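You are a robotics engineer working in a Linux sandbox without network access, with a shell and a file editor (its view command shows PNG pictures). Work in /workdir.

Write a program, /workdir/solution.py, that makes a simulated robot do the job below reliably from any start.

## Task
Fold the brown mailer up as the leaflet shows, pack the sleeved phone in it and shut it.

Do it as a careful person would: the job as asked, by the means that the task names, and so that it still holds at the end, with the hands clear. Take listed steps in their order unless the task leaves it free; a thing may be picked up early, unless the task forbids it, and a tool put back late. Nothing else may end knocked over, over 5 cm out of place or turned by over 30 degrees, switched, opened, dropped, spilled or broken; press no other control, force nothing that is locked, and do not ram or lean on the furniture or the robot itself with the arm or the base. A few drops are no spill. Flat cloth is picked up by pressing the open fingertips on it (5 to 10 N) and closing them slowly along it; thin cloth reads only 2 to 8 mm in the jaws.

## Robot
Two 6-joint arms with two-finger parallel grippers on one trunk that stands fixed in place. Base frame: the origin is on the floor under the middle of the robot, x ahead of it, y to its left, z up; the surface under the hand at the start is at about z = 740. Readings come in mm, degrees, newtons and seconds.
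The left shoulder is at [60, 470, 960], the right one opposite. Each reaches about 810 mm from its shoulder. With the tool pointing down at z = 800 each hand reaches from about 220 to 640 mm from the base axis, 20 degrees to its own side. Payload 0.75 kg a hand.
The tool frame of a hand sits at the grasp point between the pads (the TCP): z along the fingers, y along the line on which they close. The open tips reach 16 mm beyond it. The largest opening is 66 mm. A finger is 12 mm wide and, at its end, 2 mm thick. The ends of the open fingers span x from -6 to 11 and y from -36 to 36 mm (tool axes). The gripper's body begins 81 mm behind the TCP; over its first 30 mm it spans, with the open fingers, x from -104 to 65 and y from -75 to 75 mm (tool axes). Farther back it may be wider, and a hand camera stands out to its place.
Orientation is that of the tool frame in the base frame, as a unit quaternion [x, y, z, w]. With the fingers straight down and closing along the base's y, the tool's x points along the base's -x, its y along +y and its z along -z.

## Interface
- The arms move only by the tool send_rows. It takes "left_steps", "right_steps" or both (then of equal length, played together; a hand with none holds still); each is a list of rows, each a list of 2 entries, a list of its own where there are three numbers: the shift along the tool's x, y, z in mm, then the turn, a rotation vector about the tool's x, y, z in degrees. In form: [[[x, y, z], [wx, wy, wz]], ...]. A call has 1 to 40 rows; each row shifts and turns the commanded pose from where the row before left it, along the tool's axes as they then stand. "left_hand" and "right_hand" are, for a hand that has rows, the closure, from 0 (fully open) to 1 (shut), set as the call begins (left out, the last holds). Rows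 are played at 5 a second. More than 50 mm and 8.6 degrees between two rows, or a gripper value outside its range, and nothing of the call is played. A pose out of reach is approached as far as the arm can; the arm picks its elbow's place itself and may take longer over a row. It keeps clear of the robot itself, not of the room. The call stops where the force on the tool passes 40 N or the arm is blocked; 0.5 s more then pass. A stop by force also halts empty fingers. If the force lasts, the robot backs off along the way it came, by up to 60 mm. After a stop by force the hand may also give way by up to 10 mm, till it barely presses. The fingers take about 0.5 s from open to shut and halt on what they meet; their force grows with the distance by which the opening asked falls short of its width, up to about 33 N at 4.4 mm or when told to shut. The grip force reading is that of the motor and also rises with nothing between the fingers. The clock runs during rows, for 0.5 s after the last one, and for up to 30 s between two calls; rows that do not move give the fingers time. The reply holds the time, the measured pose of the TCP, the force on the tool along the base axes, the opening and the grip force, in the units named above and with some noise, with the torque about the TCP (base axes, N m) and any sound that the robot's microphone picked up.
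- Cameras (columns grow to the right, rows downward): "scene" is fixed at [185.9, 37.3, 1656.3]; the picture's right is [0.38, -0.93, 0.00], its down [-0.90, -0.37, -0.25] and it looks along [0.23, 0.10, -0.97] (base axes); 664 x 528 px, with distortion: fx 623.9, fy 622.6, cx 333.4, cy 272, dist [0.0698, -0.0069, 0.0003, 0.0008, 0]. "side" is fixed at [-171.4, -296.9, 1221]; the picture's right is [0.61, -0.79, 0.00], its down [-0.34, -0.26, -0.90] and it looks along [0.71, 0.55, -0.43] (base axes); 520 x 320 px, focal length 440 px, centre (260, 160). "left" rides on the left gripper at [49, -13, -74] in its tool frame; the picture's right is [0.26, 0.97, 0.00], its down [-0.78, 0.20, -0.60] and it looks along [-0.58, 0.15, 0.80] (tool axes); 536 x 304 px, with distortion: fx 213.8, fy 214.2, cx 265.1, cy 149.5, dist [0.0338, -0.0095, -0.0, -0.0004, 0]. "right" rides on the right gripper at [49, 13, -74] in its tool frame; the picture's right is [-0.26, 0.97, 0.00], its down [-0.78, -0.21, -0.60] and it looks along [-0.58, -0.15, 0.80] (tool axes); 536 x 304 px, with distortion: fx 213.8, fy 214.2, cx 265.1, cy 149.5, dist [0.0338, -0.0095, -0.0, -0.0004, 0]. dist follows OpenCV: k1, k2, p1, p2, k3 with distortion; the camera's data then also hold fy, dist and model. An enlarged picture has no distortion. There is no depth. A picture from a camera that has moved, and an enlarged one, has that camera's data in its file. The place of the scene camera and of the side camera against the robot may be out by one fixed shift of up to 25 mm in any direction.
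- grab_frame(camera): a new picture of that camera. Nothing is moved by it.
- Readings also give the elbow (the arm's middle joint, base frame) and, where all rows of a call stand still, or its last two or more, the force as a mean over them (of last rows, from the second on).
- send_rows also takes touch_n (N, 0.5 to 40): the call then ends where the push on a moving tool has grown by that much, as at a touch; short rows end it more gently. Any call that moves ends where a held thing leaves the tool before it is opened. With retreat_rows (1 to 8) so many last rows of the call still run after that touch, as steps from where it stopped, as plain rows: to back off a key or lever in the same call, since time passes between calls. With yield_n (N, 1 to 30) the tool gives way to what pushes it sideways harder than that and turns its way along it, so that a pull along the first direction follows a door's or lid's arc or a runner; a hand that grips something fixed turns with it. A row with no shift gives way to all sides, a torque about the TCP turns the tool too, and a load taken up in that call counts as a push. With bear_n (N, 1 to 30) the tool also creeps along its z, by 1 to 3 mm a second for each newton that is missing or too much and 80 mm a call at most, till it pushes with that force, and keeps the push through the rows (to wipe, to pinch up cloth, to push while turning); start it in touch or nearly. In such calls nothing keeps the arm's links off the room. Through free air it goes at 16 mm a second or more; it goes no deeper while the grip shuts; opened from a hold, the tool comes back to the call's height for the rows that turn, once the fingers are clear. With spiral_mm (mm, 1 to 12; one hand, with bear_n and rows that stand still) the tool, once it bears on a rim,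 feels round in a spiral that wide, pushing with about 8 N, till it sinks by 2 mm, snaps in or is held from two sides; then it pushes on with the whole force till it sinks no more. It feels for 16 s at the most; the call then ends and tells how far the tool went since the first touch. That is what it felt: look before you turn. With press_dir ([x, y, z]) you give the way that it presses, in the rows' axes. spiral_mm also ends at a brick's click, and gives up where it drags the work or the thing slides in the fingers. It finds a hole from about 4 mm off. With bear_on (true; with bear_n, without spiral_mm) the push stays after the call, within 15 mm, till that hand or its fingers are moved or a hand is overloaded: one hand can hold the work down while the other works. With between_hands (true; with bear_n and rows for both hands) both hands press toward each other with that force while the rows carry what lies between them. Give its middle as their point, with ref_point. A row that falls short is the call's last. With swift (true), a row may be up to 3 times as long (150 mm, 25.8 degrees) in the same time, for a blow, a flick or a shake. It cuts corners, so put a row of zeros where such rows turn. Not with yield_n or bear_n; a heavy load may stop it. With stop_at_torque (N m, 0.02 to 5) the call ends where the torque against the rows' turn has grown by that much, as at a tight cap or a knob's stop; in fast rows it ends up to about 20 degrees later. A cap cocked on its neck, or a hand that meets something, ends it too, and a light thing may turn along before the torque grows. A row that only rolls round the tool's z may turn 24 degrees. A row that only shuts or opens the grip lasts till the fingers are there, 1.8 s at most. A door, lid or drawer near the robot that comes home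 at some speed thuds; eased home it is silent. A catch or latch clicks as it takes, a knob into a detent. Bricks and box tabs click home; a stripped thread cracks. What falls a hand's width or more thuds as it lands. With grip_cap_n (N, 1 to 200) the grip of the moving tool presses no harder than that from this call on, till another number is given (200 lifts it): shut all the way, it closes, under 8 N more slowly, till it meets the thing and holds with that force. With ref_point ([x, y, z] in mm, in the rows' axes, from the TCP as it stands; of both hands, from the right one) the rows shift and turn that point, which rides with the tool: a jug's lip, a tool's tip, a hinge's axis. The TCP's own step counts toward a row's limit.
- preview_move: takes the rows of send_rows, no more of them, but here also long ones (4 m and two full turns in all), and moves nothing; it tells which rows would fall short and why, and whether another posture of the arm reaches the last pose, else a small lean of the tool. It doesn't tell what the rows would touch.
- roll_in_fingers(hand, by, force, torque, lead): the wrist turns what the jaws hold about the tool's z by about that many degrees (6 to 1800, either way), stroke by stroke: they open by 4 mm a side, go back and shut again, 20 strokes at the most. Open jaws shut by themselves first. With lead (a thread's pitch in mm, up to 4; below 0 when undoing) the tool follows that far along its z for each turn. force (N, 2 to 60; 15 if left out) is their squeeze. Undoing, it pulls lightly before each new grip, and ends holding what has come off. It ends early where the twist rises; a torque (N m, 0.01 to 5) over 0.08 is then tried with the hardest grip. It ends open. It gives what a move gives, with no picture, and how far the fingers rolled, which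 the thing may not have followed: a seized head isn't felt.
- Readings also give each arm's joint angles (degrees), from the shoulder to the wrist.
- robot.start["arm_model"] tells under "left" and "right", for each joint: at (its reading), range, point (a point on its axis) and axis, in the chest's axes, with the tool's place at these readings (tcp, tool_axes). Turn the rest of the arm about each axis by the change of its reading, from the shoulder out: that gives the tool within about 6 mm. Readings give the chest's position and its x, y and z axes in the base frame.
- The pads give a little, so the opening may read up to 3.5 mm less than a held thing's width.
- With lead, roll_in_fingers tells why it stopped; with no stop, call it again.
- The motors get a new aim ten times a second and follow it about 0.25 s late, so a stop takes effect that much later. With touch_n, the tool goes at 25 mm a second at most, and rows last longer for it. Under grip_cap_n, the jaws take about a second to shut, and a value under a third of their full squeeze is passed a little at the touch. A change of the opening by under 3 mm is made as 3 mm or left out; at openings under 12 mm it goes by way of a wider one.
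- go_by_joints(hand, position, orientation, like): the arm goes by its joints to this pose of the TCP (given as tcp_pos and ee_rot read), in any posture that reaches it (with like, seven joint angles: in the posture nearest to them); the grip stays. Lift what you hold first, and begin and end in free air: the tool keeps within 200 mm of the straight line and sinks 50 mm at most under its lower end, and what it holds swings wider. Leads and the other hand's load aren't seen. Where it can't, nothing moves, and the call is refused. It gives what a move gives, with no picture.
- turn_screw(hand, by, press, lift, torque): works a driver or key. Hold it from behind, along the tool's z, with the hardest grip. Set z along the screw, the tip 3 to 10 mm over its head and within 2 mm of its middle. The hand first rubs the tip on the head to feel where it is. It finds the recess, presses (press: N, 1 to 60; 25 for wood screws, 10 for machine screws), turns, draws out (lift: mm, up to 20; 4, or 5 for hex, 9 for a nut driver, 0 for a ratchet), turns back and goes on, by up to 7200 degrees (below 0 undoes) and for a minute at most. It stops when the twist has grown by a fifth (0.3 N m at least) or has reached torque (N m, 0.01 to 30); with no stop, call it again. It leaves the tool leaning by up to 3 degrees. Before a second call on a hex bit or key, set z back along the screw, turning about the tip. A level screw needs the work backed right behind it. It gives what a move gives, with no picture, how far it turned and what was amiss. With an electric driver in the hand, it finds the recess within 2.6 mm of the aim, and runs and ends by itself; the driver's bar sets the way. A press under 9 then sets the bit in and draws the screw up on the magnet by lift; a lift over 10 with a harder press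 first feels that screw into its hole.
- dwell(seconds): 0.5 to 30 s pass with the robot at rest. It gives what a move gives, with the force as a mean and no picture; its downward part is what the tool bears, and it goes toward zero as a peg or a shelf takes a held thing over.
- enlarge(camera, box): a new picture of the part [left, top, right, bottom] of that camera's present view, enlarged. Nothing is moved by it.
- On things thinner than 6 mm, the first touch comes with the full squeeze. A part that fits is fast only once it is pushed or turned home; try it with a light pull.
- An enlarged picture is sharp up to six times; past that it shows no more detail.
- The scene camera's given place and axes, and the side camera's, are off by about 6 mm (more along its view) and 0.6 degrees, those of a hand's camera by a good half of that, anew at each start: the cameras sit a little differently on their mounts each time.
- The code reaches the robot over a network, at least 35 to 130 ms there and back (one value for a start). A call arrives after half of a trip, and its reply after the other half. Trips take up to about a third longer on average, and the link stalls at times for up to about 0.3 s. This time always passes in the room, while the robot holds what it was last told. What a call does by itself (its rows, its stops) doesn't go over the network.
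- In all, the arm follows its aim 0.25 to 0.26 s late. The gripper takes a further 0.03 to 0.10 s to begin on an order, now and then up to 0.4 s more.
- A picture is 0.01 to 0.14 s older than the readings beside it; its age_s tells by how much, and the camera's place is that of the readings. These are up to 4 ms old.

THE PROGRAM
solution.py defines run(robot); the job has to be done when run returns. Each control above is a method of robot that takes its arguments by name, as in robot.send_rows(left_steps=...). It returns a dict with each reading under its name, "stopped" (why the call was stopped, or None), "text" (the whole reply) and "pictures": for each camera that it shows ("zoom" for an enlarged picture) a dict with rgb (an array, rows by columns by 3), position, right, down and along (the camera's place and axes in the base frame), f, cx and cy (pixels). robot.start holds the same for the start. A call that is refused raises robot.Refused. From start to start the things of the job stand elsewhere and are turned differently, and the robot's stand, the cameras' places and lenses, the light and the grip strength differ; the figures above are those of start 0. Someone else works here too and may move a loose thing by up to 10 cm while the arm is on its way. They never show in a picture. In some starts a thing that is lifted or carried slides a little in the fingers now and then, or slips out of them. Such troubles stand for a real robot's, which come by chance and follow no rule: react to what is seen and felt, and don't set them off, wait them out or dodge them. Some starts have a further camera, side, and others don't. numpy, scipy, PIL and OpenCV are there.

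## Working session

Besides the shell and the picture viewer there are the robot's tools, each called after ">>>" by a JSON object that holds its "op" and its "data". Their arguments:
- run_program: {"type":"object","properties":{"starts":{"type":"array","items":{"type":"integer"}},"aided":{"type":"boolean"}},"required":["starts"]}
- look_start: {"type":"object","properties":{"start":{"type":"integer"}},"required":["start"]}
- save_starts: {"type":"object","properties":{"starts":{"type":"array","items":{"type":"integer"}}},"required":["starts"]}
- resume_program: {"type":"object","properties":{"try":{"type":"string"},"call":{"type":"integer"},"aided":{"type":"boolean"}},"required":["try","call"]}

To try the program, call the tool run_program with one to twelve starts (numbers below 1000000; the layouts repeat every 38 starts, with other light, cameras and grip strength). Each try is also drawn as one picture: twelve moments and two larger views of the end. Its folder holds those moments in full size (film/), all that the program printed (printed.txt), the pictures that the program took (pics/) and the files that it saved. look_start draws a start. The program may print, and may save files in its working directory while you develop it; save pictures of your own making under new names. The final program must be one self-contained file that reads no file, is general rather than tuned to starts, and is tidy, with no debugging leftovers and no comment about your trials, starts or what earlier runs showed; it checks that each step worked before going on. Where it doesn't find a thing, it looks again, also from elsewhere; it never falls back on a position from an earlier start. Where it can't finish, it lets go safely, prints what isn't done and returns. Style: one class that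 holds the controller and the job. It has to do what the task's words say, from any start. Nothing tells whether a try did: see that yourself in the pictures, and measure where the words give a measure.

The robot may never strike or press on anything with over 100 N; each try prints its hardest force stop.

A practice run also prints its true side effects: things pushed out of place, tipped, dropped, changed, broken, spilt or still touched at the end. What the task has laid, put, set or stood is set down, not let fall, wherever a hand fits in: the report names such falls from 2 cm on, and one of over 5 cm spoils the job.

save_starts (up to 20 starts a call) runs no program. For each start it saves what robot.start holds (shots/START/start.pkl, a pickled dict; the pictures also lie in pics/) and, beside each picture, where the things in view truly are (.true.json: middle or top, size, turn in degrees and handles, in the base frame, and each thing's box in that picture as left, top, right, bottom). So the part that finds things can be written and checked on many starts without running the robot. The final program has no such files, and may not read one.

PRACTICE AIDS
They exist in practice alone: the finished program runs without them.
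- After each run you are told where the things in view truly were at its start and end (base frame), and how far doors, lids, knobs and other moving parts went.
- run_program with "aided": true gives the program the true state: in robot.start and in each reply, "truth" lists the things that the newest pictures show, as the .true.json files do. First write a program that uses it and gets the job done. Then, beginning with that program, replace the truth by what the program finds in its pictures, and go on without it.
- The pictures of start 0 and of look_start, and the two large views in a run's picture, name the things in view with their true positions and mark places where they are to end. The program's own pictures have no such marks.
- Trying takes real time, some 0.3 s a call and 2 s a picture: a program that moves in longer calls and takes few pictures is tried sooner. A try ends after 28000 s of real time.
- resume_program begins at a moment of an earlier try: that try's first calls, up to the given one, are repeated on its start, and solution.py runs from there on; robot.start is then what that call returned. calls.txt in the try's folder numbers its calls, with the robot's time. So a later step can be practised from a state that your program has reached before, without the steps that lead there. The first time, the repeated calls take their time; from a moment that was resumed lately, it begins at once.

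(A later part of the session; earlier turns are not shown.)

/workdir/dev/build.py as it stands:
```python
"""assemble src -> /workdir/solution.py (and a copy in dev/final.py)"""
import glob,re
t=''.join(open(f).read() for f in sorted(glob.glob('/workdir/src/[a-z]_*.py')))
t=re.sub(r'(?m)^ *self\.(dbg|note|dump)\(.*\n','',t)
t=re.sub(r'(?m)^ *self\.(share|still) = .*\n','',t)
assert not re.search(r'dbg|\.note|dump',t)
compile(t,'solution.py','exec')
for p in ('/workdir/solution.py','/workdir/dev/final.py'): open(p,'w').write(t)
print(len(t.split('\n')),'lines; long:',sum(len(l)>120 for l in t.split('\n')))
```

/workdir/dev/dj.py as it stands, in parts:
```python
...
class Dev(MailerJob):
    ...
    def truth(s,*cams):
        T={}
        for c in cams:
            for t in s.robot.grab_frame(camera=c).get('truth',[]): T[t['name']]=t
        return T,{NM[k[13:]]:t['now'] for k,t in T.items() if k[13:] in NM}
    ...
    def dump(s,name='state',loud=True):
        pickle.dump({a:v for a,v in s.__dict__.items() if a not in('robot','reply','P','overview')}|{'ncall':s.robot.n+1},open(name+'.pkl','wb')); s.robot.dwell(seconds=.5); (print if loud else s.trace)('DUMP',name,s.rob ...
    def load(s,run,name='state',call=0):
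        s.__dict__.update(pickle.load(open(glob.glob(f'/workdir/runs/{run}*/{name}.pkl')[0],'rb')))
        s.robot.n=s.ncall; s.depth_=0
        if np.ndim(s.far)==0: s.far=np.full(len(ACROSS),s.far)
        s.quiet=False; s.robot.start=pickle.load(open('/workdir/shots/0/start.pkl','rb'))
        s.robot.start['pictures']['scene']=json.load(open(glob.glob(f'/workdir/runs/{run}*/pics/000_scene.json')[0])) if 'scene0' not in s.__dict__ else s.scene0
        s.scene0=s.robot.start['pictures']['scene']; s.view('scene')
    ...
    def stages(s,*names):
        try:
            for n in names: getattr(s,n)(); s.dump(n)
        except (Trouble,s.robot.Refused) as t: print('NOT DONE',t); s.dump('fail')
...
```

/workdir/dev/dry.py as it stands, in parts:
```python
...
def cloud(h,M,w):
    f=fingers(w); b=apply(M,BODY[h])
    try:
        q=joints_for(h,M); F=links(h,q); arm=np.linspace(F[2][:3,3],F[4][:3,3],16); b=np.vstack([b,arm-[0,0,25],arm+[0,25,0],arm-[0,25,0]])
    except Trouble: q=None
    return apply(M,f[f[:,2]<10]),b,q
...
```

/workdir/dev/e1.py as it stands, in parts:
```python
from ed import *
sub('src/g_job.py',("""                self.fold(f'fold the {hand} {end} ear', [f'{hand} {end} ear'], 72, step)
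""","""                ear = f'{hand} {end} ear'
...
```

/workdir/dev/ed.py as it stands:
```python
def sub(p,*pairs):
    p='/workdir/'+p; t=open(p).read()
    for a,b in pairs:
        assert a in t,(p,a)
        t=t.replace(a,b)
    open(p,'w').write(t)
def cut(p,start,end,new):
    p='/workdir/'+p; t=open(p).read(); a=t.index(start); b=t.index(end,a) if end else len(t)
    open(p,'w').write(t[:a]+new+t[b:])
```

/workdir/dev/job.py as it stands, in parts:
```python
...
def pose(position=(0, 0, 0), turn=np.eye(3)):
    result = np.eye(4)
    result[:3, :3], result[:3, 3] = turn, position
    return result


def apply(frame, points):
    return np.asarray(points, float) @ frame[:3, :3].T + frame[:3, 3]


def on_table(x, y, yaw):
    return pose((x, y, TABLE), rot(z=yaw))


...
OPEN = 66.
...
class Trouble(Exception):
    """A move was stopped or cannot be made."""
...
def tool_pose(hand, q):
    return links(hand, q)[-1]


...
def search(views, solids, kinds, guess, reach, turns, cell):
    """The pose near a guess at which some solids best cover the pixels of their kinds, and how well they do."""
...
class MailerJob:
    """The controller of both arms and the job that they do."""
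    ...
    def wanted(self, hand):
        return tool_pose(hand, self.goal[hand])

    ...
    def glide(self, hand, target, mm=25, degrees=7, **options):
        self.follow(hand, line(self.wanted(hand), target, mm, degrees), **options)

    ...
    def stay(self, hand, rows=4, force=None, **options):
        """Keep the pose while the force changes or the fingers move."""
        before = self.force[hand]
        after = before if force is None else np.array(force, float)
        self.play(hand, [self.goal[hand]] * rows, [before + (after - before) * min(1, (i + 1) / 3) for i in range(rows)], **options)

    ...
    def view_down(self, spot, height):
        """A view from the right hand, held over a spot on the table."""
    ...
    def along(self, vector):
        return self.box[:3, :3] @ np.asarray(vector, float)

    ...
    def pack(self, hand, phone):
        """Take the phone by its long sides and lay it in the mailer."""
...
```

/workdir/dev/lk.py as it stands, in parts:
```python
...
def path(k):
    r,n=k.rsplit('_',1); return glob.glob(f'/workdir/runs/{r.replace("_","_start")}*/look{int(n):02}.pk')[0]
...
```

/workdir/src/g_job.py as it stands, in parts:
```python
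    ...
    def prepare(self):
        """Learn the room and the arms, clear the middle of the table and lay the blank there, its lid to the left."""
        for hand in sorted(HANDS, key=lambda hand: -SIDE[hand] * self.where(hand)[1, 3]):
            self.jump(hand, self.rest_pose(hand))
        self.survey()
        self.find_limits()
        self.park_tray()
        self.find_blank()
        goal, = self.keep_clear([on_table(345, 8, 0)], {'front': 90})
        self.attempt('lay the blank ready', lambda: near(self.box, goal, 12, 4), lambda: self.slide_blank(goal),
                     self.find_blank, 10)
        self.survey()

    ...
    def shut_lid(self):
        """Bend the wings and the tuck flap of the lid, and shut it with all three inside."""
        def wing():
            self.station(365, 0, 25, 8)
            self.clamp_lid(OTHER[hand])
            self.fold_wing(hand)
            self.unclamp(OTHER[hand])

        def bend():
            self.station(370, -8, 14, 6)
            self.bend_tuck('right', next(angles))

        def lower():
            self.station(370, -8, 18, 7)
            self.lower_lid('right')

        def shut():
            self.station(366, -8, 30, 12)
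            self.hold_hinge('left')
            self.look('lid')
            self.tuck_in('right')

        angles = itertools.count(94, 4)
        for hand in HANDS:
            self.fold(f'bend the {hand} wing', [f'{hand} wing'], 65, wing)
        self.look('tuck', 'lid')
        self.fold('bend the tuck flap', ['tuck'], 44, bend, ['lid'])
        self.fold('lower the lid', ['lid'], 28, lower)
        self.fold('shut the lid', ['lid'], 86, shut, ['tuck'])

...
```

View /workdir/v.png

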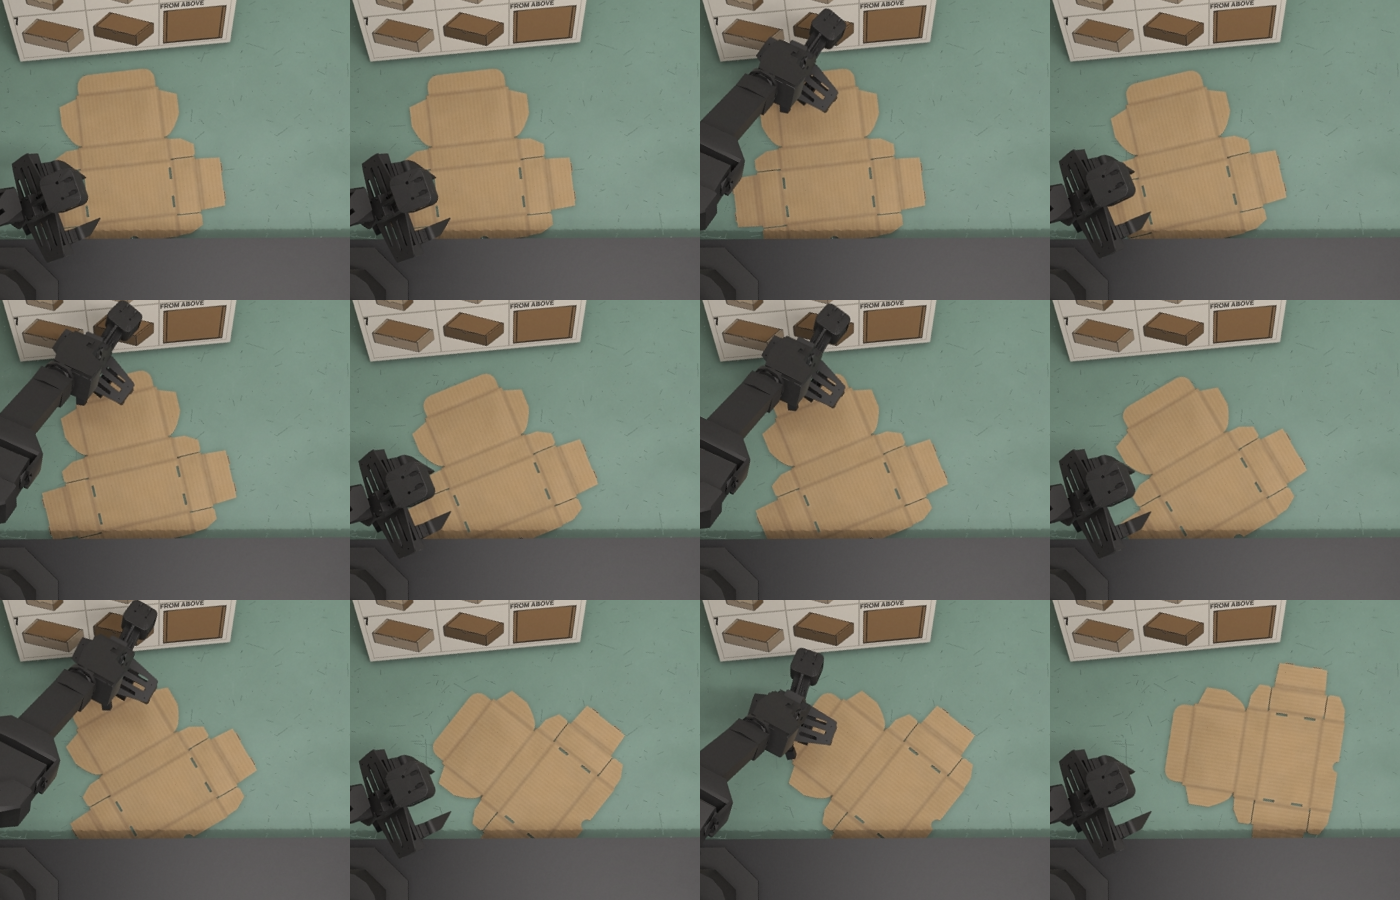

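```bash
cd /workdir/dev; python3 - <<'E'
from ed import *
sub('src/g_job.py',("self.find_blank, 10)","self.find_blank, 16)"))
E
grep DUMP ../runs/105_start80/out.txt
cat > ../solution.py <<'E'
import sys; sys.path.insert(0,'/workdir/dev')
from dj import *
class P(Dev):
    k=0
    def dbg(s,tag,hand=None,cams=None):
        if tag=='carried':
            s.k+=1
            if s.k in (2,7):
                if s.k==7: s.glide(hand,pose(s.along((-75,0,0)))@s.wanted(hand),16,5)
                s.stay(hand,4,grip=OPEN,grip_cap_n=200); s.stay(hand,3); print('DROP',s.truth('scene','right')[0].get('sleeved phone')); raise Trouble('slip')
        super().dbg(tag,hand,cams)
    def withdraw(s):
        super().withdraw(); print('after',s.truth('scene','right')[0].get('sleeved phone'))
def run(robot):
    j=P(robot); j.load('105_start80','fold_sides'); j.quiet=2; j.stages('pack_phone')
E
```

```text
DUMP prepare 176
DUMP raise_walls 357
DUMP fold_ears 496
DUMP fold_sides 783
DUMP pack_phone 832
DUMP shut_lid 994
DUMP return_tray 1037
```

>>> {"op": "resume_program", "data": {"try": "105_start80", "call": 783, "aided": true}}

```text
start 80: the program ran to its end; ended at 1637 s after 101 calls; force stops 0; side effects: rb tray was pushed out of place; sleeved phone was let fall 4 cm into its place; picture: runs/107_start80/film.png
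truly, at the start (base frame, mm): brown mailer middle [408.0, 108.0, 741.0], turned 33.0 degrees; sleeved phone middle [437.0, -149.0, 756.0], turned -139.0 degrees; brown mailer inside top [405.0, 111.0, 743.0], turned 33.0 degrees; brown mailer back wall middle [366.0, 172.0, 741.0], turned to -0.0 degrees (shut 90.0, open 0.0); brown mailer lid middle [325.0, 234.0, 741.0], turned to -0.0 degrees (shut 90.0, open 0.0); brown mailer right back ear middle [461.0, 232.0, 741.0], turned to 0.0 degrees (shut 90.0, open 0.0); brown mailer left front ear middle [354.0, -17.0, 741.0], turned to -0.0 degrees (shut 90.0, open 0.0); brown mailer right lid wing middle [406.0, 290.0, 741.0], turned to 0.0 degrees (shut 90.0, open 0.0); brown mailer left back ear middle [272.0, 109.0, 741.0], turned to 0.0 degrees (shut 90.0, open 0.0); brown mailer right outer wall middle [505.0, 171.0, 741.0], turned to 0.0 degrees (shut 90.0, open 0.0); brown mailer left lid wing middle [242.0, 183.0, 741.0], turned to 0.0 degrees (shut 90.0, open 0.0); blue parts tray middle [437.0, -149.0, 745.0], turned -139.0 degrees; brown mailer tuck flap middle [286.0, 294.0, 741.0], turned to -0.0 degrees (shut 90.0, open 0.0); brown mailer left outer wall middle [311.0, 44.0, 741.0], turned to 0.0 degrees (shut 90.0, open 0.0); brown mailer right wall top middle [526.0, 185.0, 741.0], turned to 0.0 degrees (shut 90.0, open 0.0); brown mailer left inner wall middle [268.0, 16.0, 741.0], turned to 0.0 degrees (shut 90.0, open 0.0)
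truly, at the end (base frame, mm): brown mailer middle [346.0, 47.0, 742.0], turned -102.0 degrees; sleeved phone middle [342.0, 62.0, 755.0], turned 178.0 degrees; brown mailer inside top [350.0, 46.0, 743.0], turned -102.0 degrees; blue parts tray middle [407.0, -333.0, 745.0], turned -139.0 degrees; brown mailer left front ear middle [334.0, 141.0, 763.0], turned to 89.4 degrees (shut 90.0, open 0.0); brown mailer left wall top middle [365.0, 135.0, 786.0], turned to 93.6 degrees (shut 90.0, open 0.0); brown mailer left lid wing middle [420.0, 131.0, 841.0], turned to 0.3 degrees (shut 90.0, open 0.0); brown mailer left outer wall middle [366.0, 138.0, 764.0], turned to 89.4 degrees (shut 90.0, open 0.0); brown mailer left inner wall middle [364.0, 131.0, 764.0], turned to 85.5 degrees (shut 90.0, open 0.0); brown mailer right lid wing middle [380.0, -60.0, 841.0], turned to 0.1 degrees (shut 90.0, open 0.0); brown mailer left back ear middle [395.0, 128.0, 763.0], turned to 89.4 degrees (shut 90.0, open 0.0); brown mailer tuck flap middle [396.0, 36.0, 909.0], turned to 16.9 degrees (shut 90.0, open 0.0); brown mailer front wall middle [293.0, 58.0, 764.0], turned to 89.6 degrees (shut 90.0, open 0.0); brown mailer right wall top middle [328.0, -42.0, 786.0], turned to 95.0 degrees (shut 90.0, open 0.0); brown mailer right outer wall middle [327.0, -45.0, 764.0], turned to 89.4 degrees (shut 90.0, open 0.0); brown mailer right front ear middle [298.0, -35.0, 763.0], turned to 89.4 degrees (shut 90.0, open 0.0)
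truly, parts that move: brown mailer back wall turns from 90 (shut) to 0 (open) degrees: -0 at the start, -0 to 146.8 on the way, 89.5 at the end; brown mailer lid turns from 90 (shut) to 0 (open) degrees: -0 at the start, -0.5 to 13.4 on the way, 0.2 at the end; brown mailer right back ear turns from 90 (shut) to 0 (open) degrees: 0 at the start, -25 to 145.9 on the way, 89.4 at the end; brown mailer left front ear turns from 90 (shut) to 0 (open) degrees: -0 at the start, -24.1 to 154.3 on the way, 89.4 at the end; brown mailer right lid wing turns from 90 (shut) to 0 (open) degrees: 0 at the start, 0 to 0.3 on the way, 0.1 at the end; brown mailer left back ear turns from 90 (shut) to 0 (open) degrees: 0 at the start, -25 to 149 on the way, 89.4 at the end; brown mailer right outer wall turns from 90 (shut) to 0 (open) degrees: 0 at the start, -0.3 to 90.6 on the way, 89.4 at the end; brown mailer left lid wing turns from 90 (shut) to 0 (open) degrees: 0 at the start, 0 to 0.6 on the way, 0.3 at the end
phone [ 404. -336.] 42.0 0.71
STEP pack the phone 0
STEP move the mailer 0
LOOK22 0.97 [362.  -6.] -89.8 e[ 0.2 -0.6] -0.2 Rinner 90/84
phone [ 400. -336.] 40.0 0.81
  true [-2.2  0.2] -1
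DROP {'name': 'sleeved phone', 'centre': [351.0, -186.0, 756.0], 'size': [56.0, 126.0, 24.0], 'yaw': 177.0, 'tilt': 4, 'foot_top_z': [740.0, 772.0]}
pack the phone: slip
after {'name': 'sleeved phone', 'centre': [346.0, -186.0, 756.0], 'size': [56.0, 126.0, 24.0], 'yaw': 175.0, 'tilt': 4, 'foot_top_z': [740.0, 772.0]}
LOOK23 0.96 [363.  -6.] -89.9 e[ 0.1 -0.3] -0.2 Rinner 90/84
phone [ 344. -192.] 174.0 0.67
pack the phone: once more
STEP pack the phone 1
phone [ 344. -188.] 176.0 0.71
  true [-0.7 -1.4] 1
still 214
pack the phone: something was moved meanwhile
after {'name': 'sleeved phone', 'centre': [282.0, -205.0, 752.0], 'size': [56.0, 126.0, 24.0], 'yaw': 149.0, 'tilt': 0, 'foot_top_z': [740.0, 764.0]}
LOOK24 0.97 [362.  -6.] -89.8 e[ 0.1 -0.7] -0.2 Rinner 90/84
phone [ 278. -204.] 144.0 0.69
pack the phone: once more
STEP pack the phone 2
phone [ 278. -208.] 146.0 0.74
  true [-1.5  1. ] -1
DROP {'name': 'sleeved phone', 'centre': [343.0, 62.0, 755.0], 'size': [56.0, 126.0, 24.0], 'yaw': 178.0, 'tilt': 0, 'foot_top_z': [743.0, 767.0]}
STOP stopped in row 12 (right hand): the force on the tool changed by as mu
pack the phone: stopped in row 12 (right hand): the force on the tool changed by as much as was asked; the commanded pose now lies on the row's line, as far along as the tool got
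after {'name': 'sleeved phone', 'centre': [342.0, 62.0, 755.0], 'size': [56.0, 126.0, 24.0], 'yaw': 178.0, 'tilt': 0, 'foot_top_z': [743.0, 767.0]}
LOOK25 0.99 [347.  43.] -102.4 e[0.8 0. ] -0.0 
phone [344.  66.] 6.0 0.66
DUMP pack_phone 884
```

```bash
cd /workdir/runs/107_start80; ls pics | grep png | tr '\n' ' '; tail -n +784 calls.txt | sed -n '24,52p' | cut -c1-150; ls film
```

```text
845_scene.png 846_scene.png 849_scene.png 858_scene.png 859_zoom.png 860_zoom.png 861_scene.png 864_right.png 869_scene.png 878_scene.png 879_right.png 885_scene.png 886_right.png 887_scene.png 888_zoom.png 889_zoom.png 890_scene.png 891_scene.png 894_right.png 899_scene.png 904_scene.png 905_right.png 906_scene.png 907_zoom.png 908_zoom.png 909_scene.png 910_scene.png 913_right.png 918_scene.png 931_scene.png 932_right.png 938_scene.png 939_right.png 940_scene.png 941_zoom.png 942_zoom.png 943_scene.png 807 1542.1 s send_rows
808 1542.2 s grab_frame
809 1543.7 s send_rows
810 1545.0 s send_rows
811 1546.3 s send_rows
812 1548.6 s send_rows
813 1549.8 s send_rows
814 1552.6 s send_rows
815 1554.1 s send_rows
816 1555.3 s send_rows
817 1555.3 s grab_frame
818 1555.4 s grab_frame
819 1558.1 s send_rows
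820 1559.5 s send_rows
821 1561.4 s send_rows
822 1563.2 s send_rows
823 1565.1 s go_by_joints
824 1565.2 s grab_frame
825 1565.2 s grab_frame
826 1565.3 s grab_frame
827 1565.5 s enlarge
828 1565.6 s enlarge
829 1566.6 s grab_frame
830 1566.9 s grab_frame
831 1570.2 s send_rows
832 1571.2 s send_rows
833 1571.2 s grab_frame
834 1574.4 s send_rows
835 1575.2 s go_by_joints
00_0s.png
01_93s.png
02_200s.png
03_403s.png
04_778s.png
05_1084s.png
06_1505s.png
07_1565s.png
08_1586s.png
09_1588s.png
10_1633s.png
11_1637s.png
```

```bash
cd /workdir/runs/107_start80; python3 - <<'E'
import cv2,numpy as np
ims=[cv2.imread(f'pics/{n}_scene.png') for n in (891,899,906)]+[cv2.resize(cv2.imread(f'film/{n}.png'),(664,415)) for n in ('08_1586s','09_1588s')]
ims=[np.pad(i,((0,528-i.shape[0]),(0,0),(0,0))) for i in ims]; ims.append(ims[0]*0)
cv2.imwrite('/workdir/v.png',cv2.resize(np.vstack([np.hstack(ims[:3]),np.hstack(ims[3:])]),None,fx=.75,fy=.75,interpolation=cv2.INTER_AREA))
E
sed -n '836,846p' calls.txt
```

```text
836 1578.2 s send_rows
837 1579.5 s send_rows
838 1579.6 s grab_frame
839 1581.1 s send_rows
840 1582.9 s send_rows
841 1584.7 s send_rows
842 1586.4 s go_by_joints
843 1586.4 s grab_frame
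844 1586.5 s grab_frame
845 1586.5 s grab_frame
846 1586.8 s enlarge
```

View /workdir/v.png

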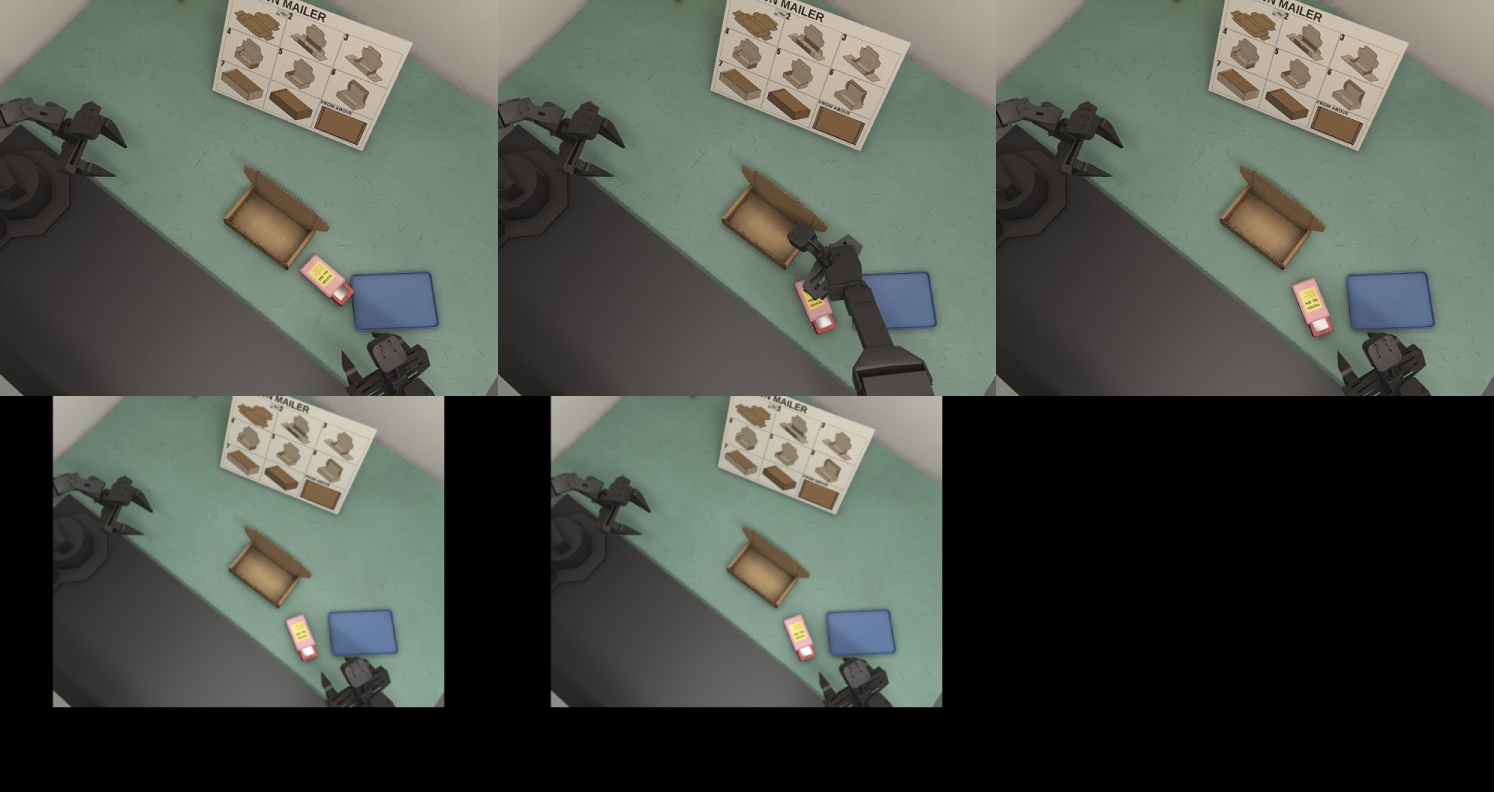

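```bash
cd /workdir/dev; cat > t24.py <<'E'
from dry import *
class D(Dry):
    def commands(s,h,path,forces=None):
        z=[np.vstack(cloud(h,tool_pose(h,q),66)[:2])[:,2].min()-740 for q in path]; print(len(path),'minz',round(min(z)),apply(tool_pose(h,path[-1]),TIP))
        return MailerJob.commands(s,h,path,forces)
    def view(s,n): pass
    def dbg(s,*a): pass
j=D(on_table(363,-6,-90)); j.what='pack the phone'; j.view_down((344,-192),170); j.pack('right',on_table(344,-188,176)@pose((0,0,16)))
E
python3 t24.py | head -8
```

```text
12 minz 177 [ 309. -192.  910.]
2 minz 177 [ 309. -192.  910.]
12 minz 183 [ 240. -300.  950.]
11 minz 122 [ 344. -188.  854.]
4 minz 62 [ 344. -188.  794.]
4 minz 47 [ 344. -188.  779.]
4 minz 32 [ 344. -188.  764.]
3 minz 22 [ 344. -188.  754.]
```

```bash
cd /workdir; python3 - <<'E'
import glob,re,collections
D=collections.defaultdict(list)
key={'raise the front wall':'front','lift the back wall':'back','raise the back wall':'back','fold the right back ear':'Rbe','fold the right front ear':'Rfe','fold the left back ear':'Lbe','fold the left front ear':'Lfe','bend the left wing':'Lwing','bend the right wing':'Rwing','bend the tuck flap':'tuck','lower the lid':'lid','shut the lid':'lid'}
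for f in glob.glob('runs/097*/out.txt')+glob.glob('runs/10[45]*/out.txt'):
    cur=None;mv=False
    for l in open(f):
        m=re.match(r'STEP (.*) \d',l)
        if m:
            if m[1]=='move the mailer': mv=True
            else: cur=m[1]
        elif l.startswith('LOOK'):
            if mv: mv=False; continue
            if cur in key:
                m=re.search(r' '+key[cur]+r' (-?\d+)(/-?\d+)?',l)
                if m: D[cur].append(m[1]+(m[2] or ''))
            if cur!='shut the lid': cur=None
for k,v in D.items(): print(k,' '.join(sorted(v,key=lambda s:int(s.split('/')[0]))))
E
```

```text
raise the front wall 86/86 88/88 89/88 89/87 89/88 89/88 89/90 89/88 90/88 90/89 90/89 90/89 90/86 91/89 91/87 91/90 91/90 92/92 94/93
lift the back wall 45/45 45/45 45/46 45/46 45/45 45/45 45/45 45/45 45/46 45/45 46/45 46/46 46/46 46/45 46/46 46/46 46/46 46/46 46/46
raise the back wall 86/86 87/86 87/87 87/86 87 87 88 88 88/88 88 89/87 89/87 89/88 89/88 89/88 89/88 89 89/88 91/89
fold the right back ear 82/82 83/82 84/84 84/84 84/84 85/85 85/84 85/84 86/86 86/85 86/85 87/85 87/87 87/87 88/87 88/87 88/87 88/87 89/88
fold the right front ear 83/83 84/85 84/85 84/84 85/87 85/86 85/86 86/87 86/85 86/86 86/86 87/88 87/86 87/87 88/88 88/87 88/88 88/88 90/89
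fold the left back ear 82/83 82/82 82/82 82/83 83/84 83/84 83/83 83/83 83/84 84/85 84/85 84/84 85/86 85/85 85/85 86/86 87/88 88/88 89/89
fold the left front ear -60/-60 -60/-60 -60/-60 -60/-60 -59/-59 -59/-60 86/87 87/86 87/88 87/87 88/89 89/89 89/89 90/90 90/90 90/90 91/90 91/89 91/90 92/91 92/92 93/92 93/92 93/92
bend the left wing 89/89 91/89 92/91 92/91 92/89 92/91 92/91 93/91 95/93 95/92 95/93 96/92 97/95 97/92 97/93 98/96 98/96
bend the right wing 87/91 88/89 88/96 92/89 93/94 94/92 95/93 95/93 95/92 95/93 95/97 97/94 98/95 98/97 99/97 99/95 99/96
bend the tuck flap 43/50 44/49 44/51 45 46 46 46 46 47 47 47/55 47 47 48 49 49 49 50/51 52
lower the lid 5 5 5 37 37 37 38 38 38 38 38 38 38 39 39 39 39 39 39 40
shut the lid 37/40 38/39 38/40 38/40 38/41 38/40 38/39 39/41 39/40 39/41 39/40 40/42 40/41 40/40 40/42 40/42 41/42 90 90 90 90 90 90 90 90 90 90 91 91 91 91 92 92 95
```

```bash
cd /workdir/dev; python3 - <<'E'
from ed import *
sub('src/g_job.py',("[f'{hand} wing'], 65","[f'{hand} wing'], 78"),("['tuck'], 44","['tuck'], 41"))
E
cp -r ../src ../src_ctx14; python3 build.py; awk 'length>120 {print FILENAME":"FNR": "$0}' ../src/*.py | sed 's/..\/src\///'
```

```text
1713 lines; long: 29
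a_base.py:178:     return place(position, aim(math.degrees(math.atan2(y, x)), math.degrees(math.atan2(-z, math.hypot(x, y))), roll) @ rot(y=18))
b_vision.py:33:     return SimpleNamespace(rgb=rgb, kinds=kinds, bright=bright, frame=frame, centre=np.array([picture['cx'], picture['cy']]) - .5,
b_vision.py:89:             best = total, on_table(guess[0, 3] + offsets[size + i], guess[1, 3] + offsets[size + j], yaw_of(guess) + turn)
b_vision.py:123:             samples += [(index, a + (b - a) * (i + .5) / count, np.cross(b - a, up) / norm(b - a)) for i in range(count)]
b_vision.py:155:     x, y = (np.clip((start[i] + BLANK_CORNER[i] + far * ways[:, i]) * 2 + .5, 0, BLANK.shape[1 - i] - 1).astype(int) for i in (0, 1))
b_vision.py:160:     return np.min([hit(number, frame, eye, rays, face) for number, frame in enumerate(frames, 1) for face in (0, CARD)], axis=0)
b_vision.py:229:     out *= (np.sign((out * (places - carried(own, RIM_POINT - 3 * RIM_NORMAL + (0, 0, MID)))).sum(1)) / norm(out, axis=1))[:, None]
c_motion.py:133:         self.play(hand, [self.goal[hand]] * rows, [before + (after - before) * min(1, (i + 1) / 3) for i in range(rows)], **options)
d_look.py:27:         middle = np.clip(np.array([picture['cx'], picture['cy']]) + picture['f'] * np.array([x, y]) / depth, half, size - half)
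d_look.py:28:         return self.take(hand, self.robot.enlarge(camera=hand, box=np.r_[middle - half, middle + half].astype(int).tolist()), 'zoom')
d_look.py:34:             box, quality = search([view], mailer_solids({}), ('card',), on_table(380, 60, 0), 360, np.arange(0, 360, 4), 6)
d_look.py:59:             if norm(self.box[:3, 3] - before[:3, 3]) < 3 and min(sum(shot[0] == h for shot in shots) for h in HANDS) >= 3:
d_look.py:69:         _, _, (frame,), share = fit([view], self.box, self.angle, {'box': (.01, .01), 'camera': (20, 6)}, (16, 8, 4, 2, 2, 2))
d_look.py:77:             mounts = {hand: CAMERA_MOUNT[hand] @ pose(m[:3], rot(*m[3:])) for hand, m in zip(HANDS, (x[6:12], x[18:24]))}
d_look.py:78:             return zeros, mounts, [box @ pose((a, b, 0), rot(z=c)) for (box, _), (a, b, c) in zip(self.surveys, x[24:].reshape(-1, 3))]
d_look.py:100:         self.box, _, (self.scene_frame,), _ = fit([scene], boxes[-1], self.angle, {'box': (.01, .01), 'camera': (15, .6)}, (3, 2, 2))
d_look.py:153:         for camera, reach, turn in [('scene', 0, 0), ('scene', 132, 40), ('scene', 320, 180)] + [(hand, 320, 180) for hand in free]:
d_look.py:156:                 box, _ = max((search([first], mailer_solids(shape), ('card',), box, reach, np.arange(-turn, turn + 1, 4), 4)
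d_look.py:161:             slack = {name: 10 if name in creases else .5 if frames[name][2, 2] > .998 else 3 for name in PANELS if name not in self.fixed}
d_look.py:162:             box, angles, _, share = fit(views, box, angles, {**slack, 'box': (8, 4), 'camera': (1, .25)}, (8, 5, 3, 2, 2))
d_look.py:173:         bare = np.isin(now.kinds, (KIND['table'], KIND['tray'])) & (now.kinds != before.kinds) & (now.rgb[..., 1] > .6 * now.bright)
e_ops.py:95:             tracks[hand] = max(([box @ place(spot, aim(90 + s * turn, 44)) for box in route] for turn in (90, 110, 130)),
e_ops.py:128:         return (lambda a, z, dip, point: self.at(np.array([*crease, z]) + a * axis, aim(inward, dip, roll), point)), outer
e_ops.py:295:             stops = [touching(self.frame(name, back=136), (-10, y, 0), self.box[:3, :3] @ axes) for name, y in (('lid', 170), ('back', 93))]
e_ops.py:324:         self.raise_flap(hand, (s * 93.2, -14), 90 + s * 90, axes(42), edge, totals[0], totals[2], 3.5, overlap=16, further=bear)
e_ops.py:333:         shapes = np.array([loose, np.minimum(90, loose + (205 - first) * np.array([.45, .4, .15])), (90, 90, 52), (90, 90, 90)])
e_ops.py:337:             return span((45, 6.9, np.interp(total, (215, 245), (24, 36))), shape(total)) - MID * np.array([sin(total), cos(total)])
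f_lid.py:19:             for stop in (pose((0, 0, 28)) @ grip, at(s * 190, -22, 44), at(s * 190, -22, 77), at(0, -19, 77), at(0, -17, 56)):
f_lid.py:114:         x, y, z = apply(inv(self.box) @ self.frame('lid', lid=lid), (s * 34, np.interp(self.angle['lid'], (40, 53), (107, 103.5)), 0))
```

```bash
cd /workdir/dev; cp final.py final_old.py; cat > ../solution.py <<'E'
import sys,pickle; sys.path.insert(0,'/workdir/dev')
import final_old
class Rec:
    def __init__(s,r): s.r=r; s.f=open('rec.pk','wb'); pickle.dump(r.start,s.f)
    def __getattr__(s,n):
        f=getattr(s.r,n)
        if not callable(f) or n=='Refused': return f
        def g(**k):
            r=f(**k); pickle.dump((n,k,r if n in('grab_frame','enlarge') else {a:b for a,b in r.items() if a!='pictures'}),s.f); s.f.flush(); return r
        return g
def run(robot): final_old.run(Rec(robot))
E
df -h /workdir | tail -1; du -sh ../runs
```

```text
/dev/vda        252G  7.6G   74G  10% /
6.0G	../runs
```

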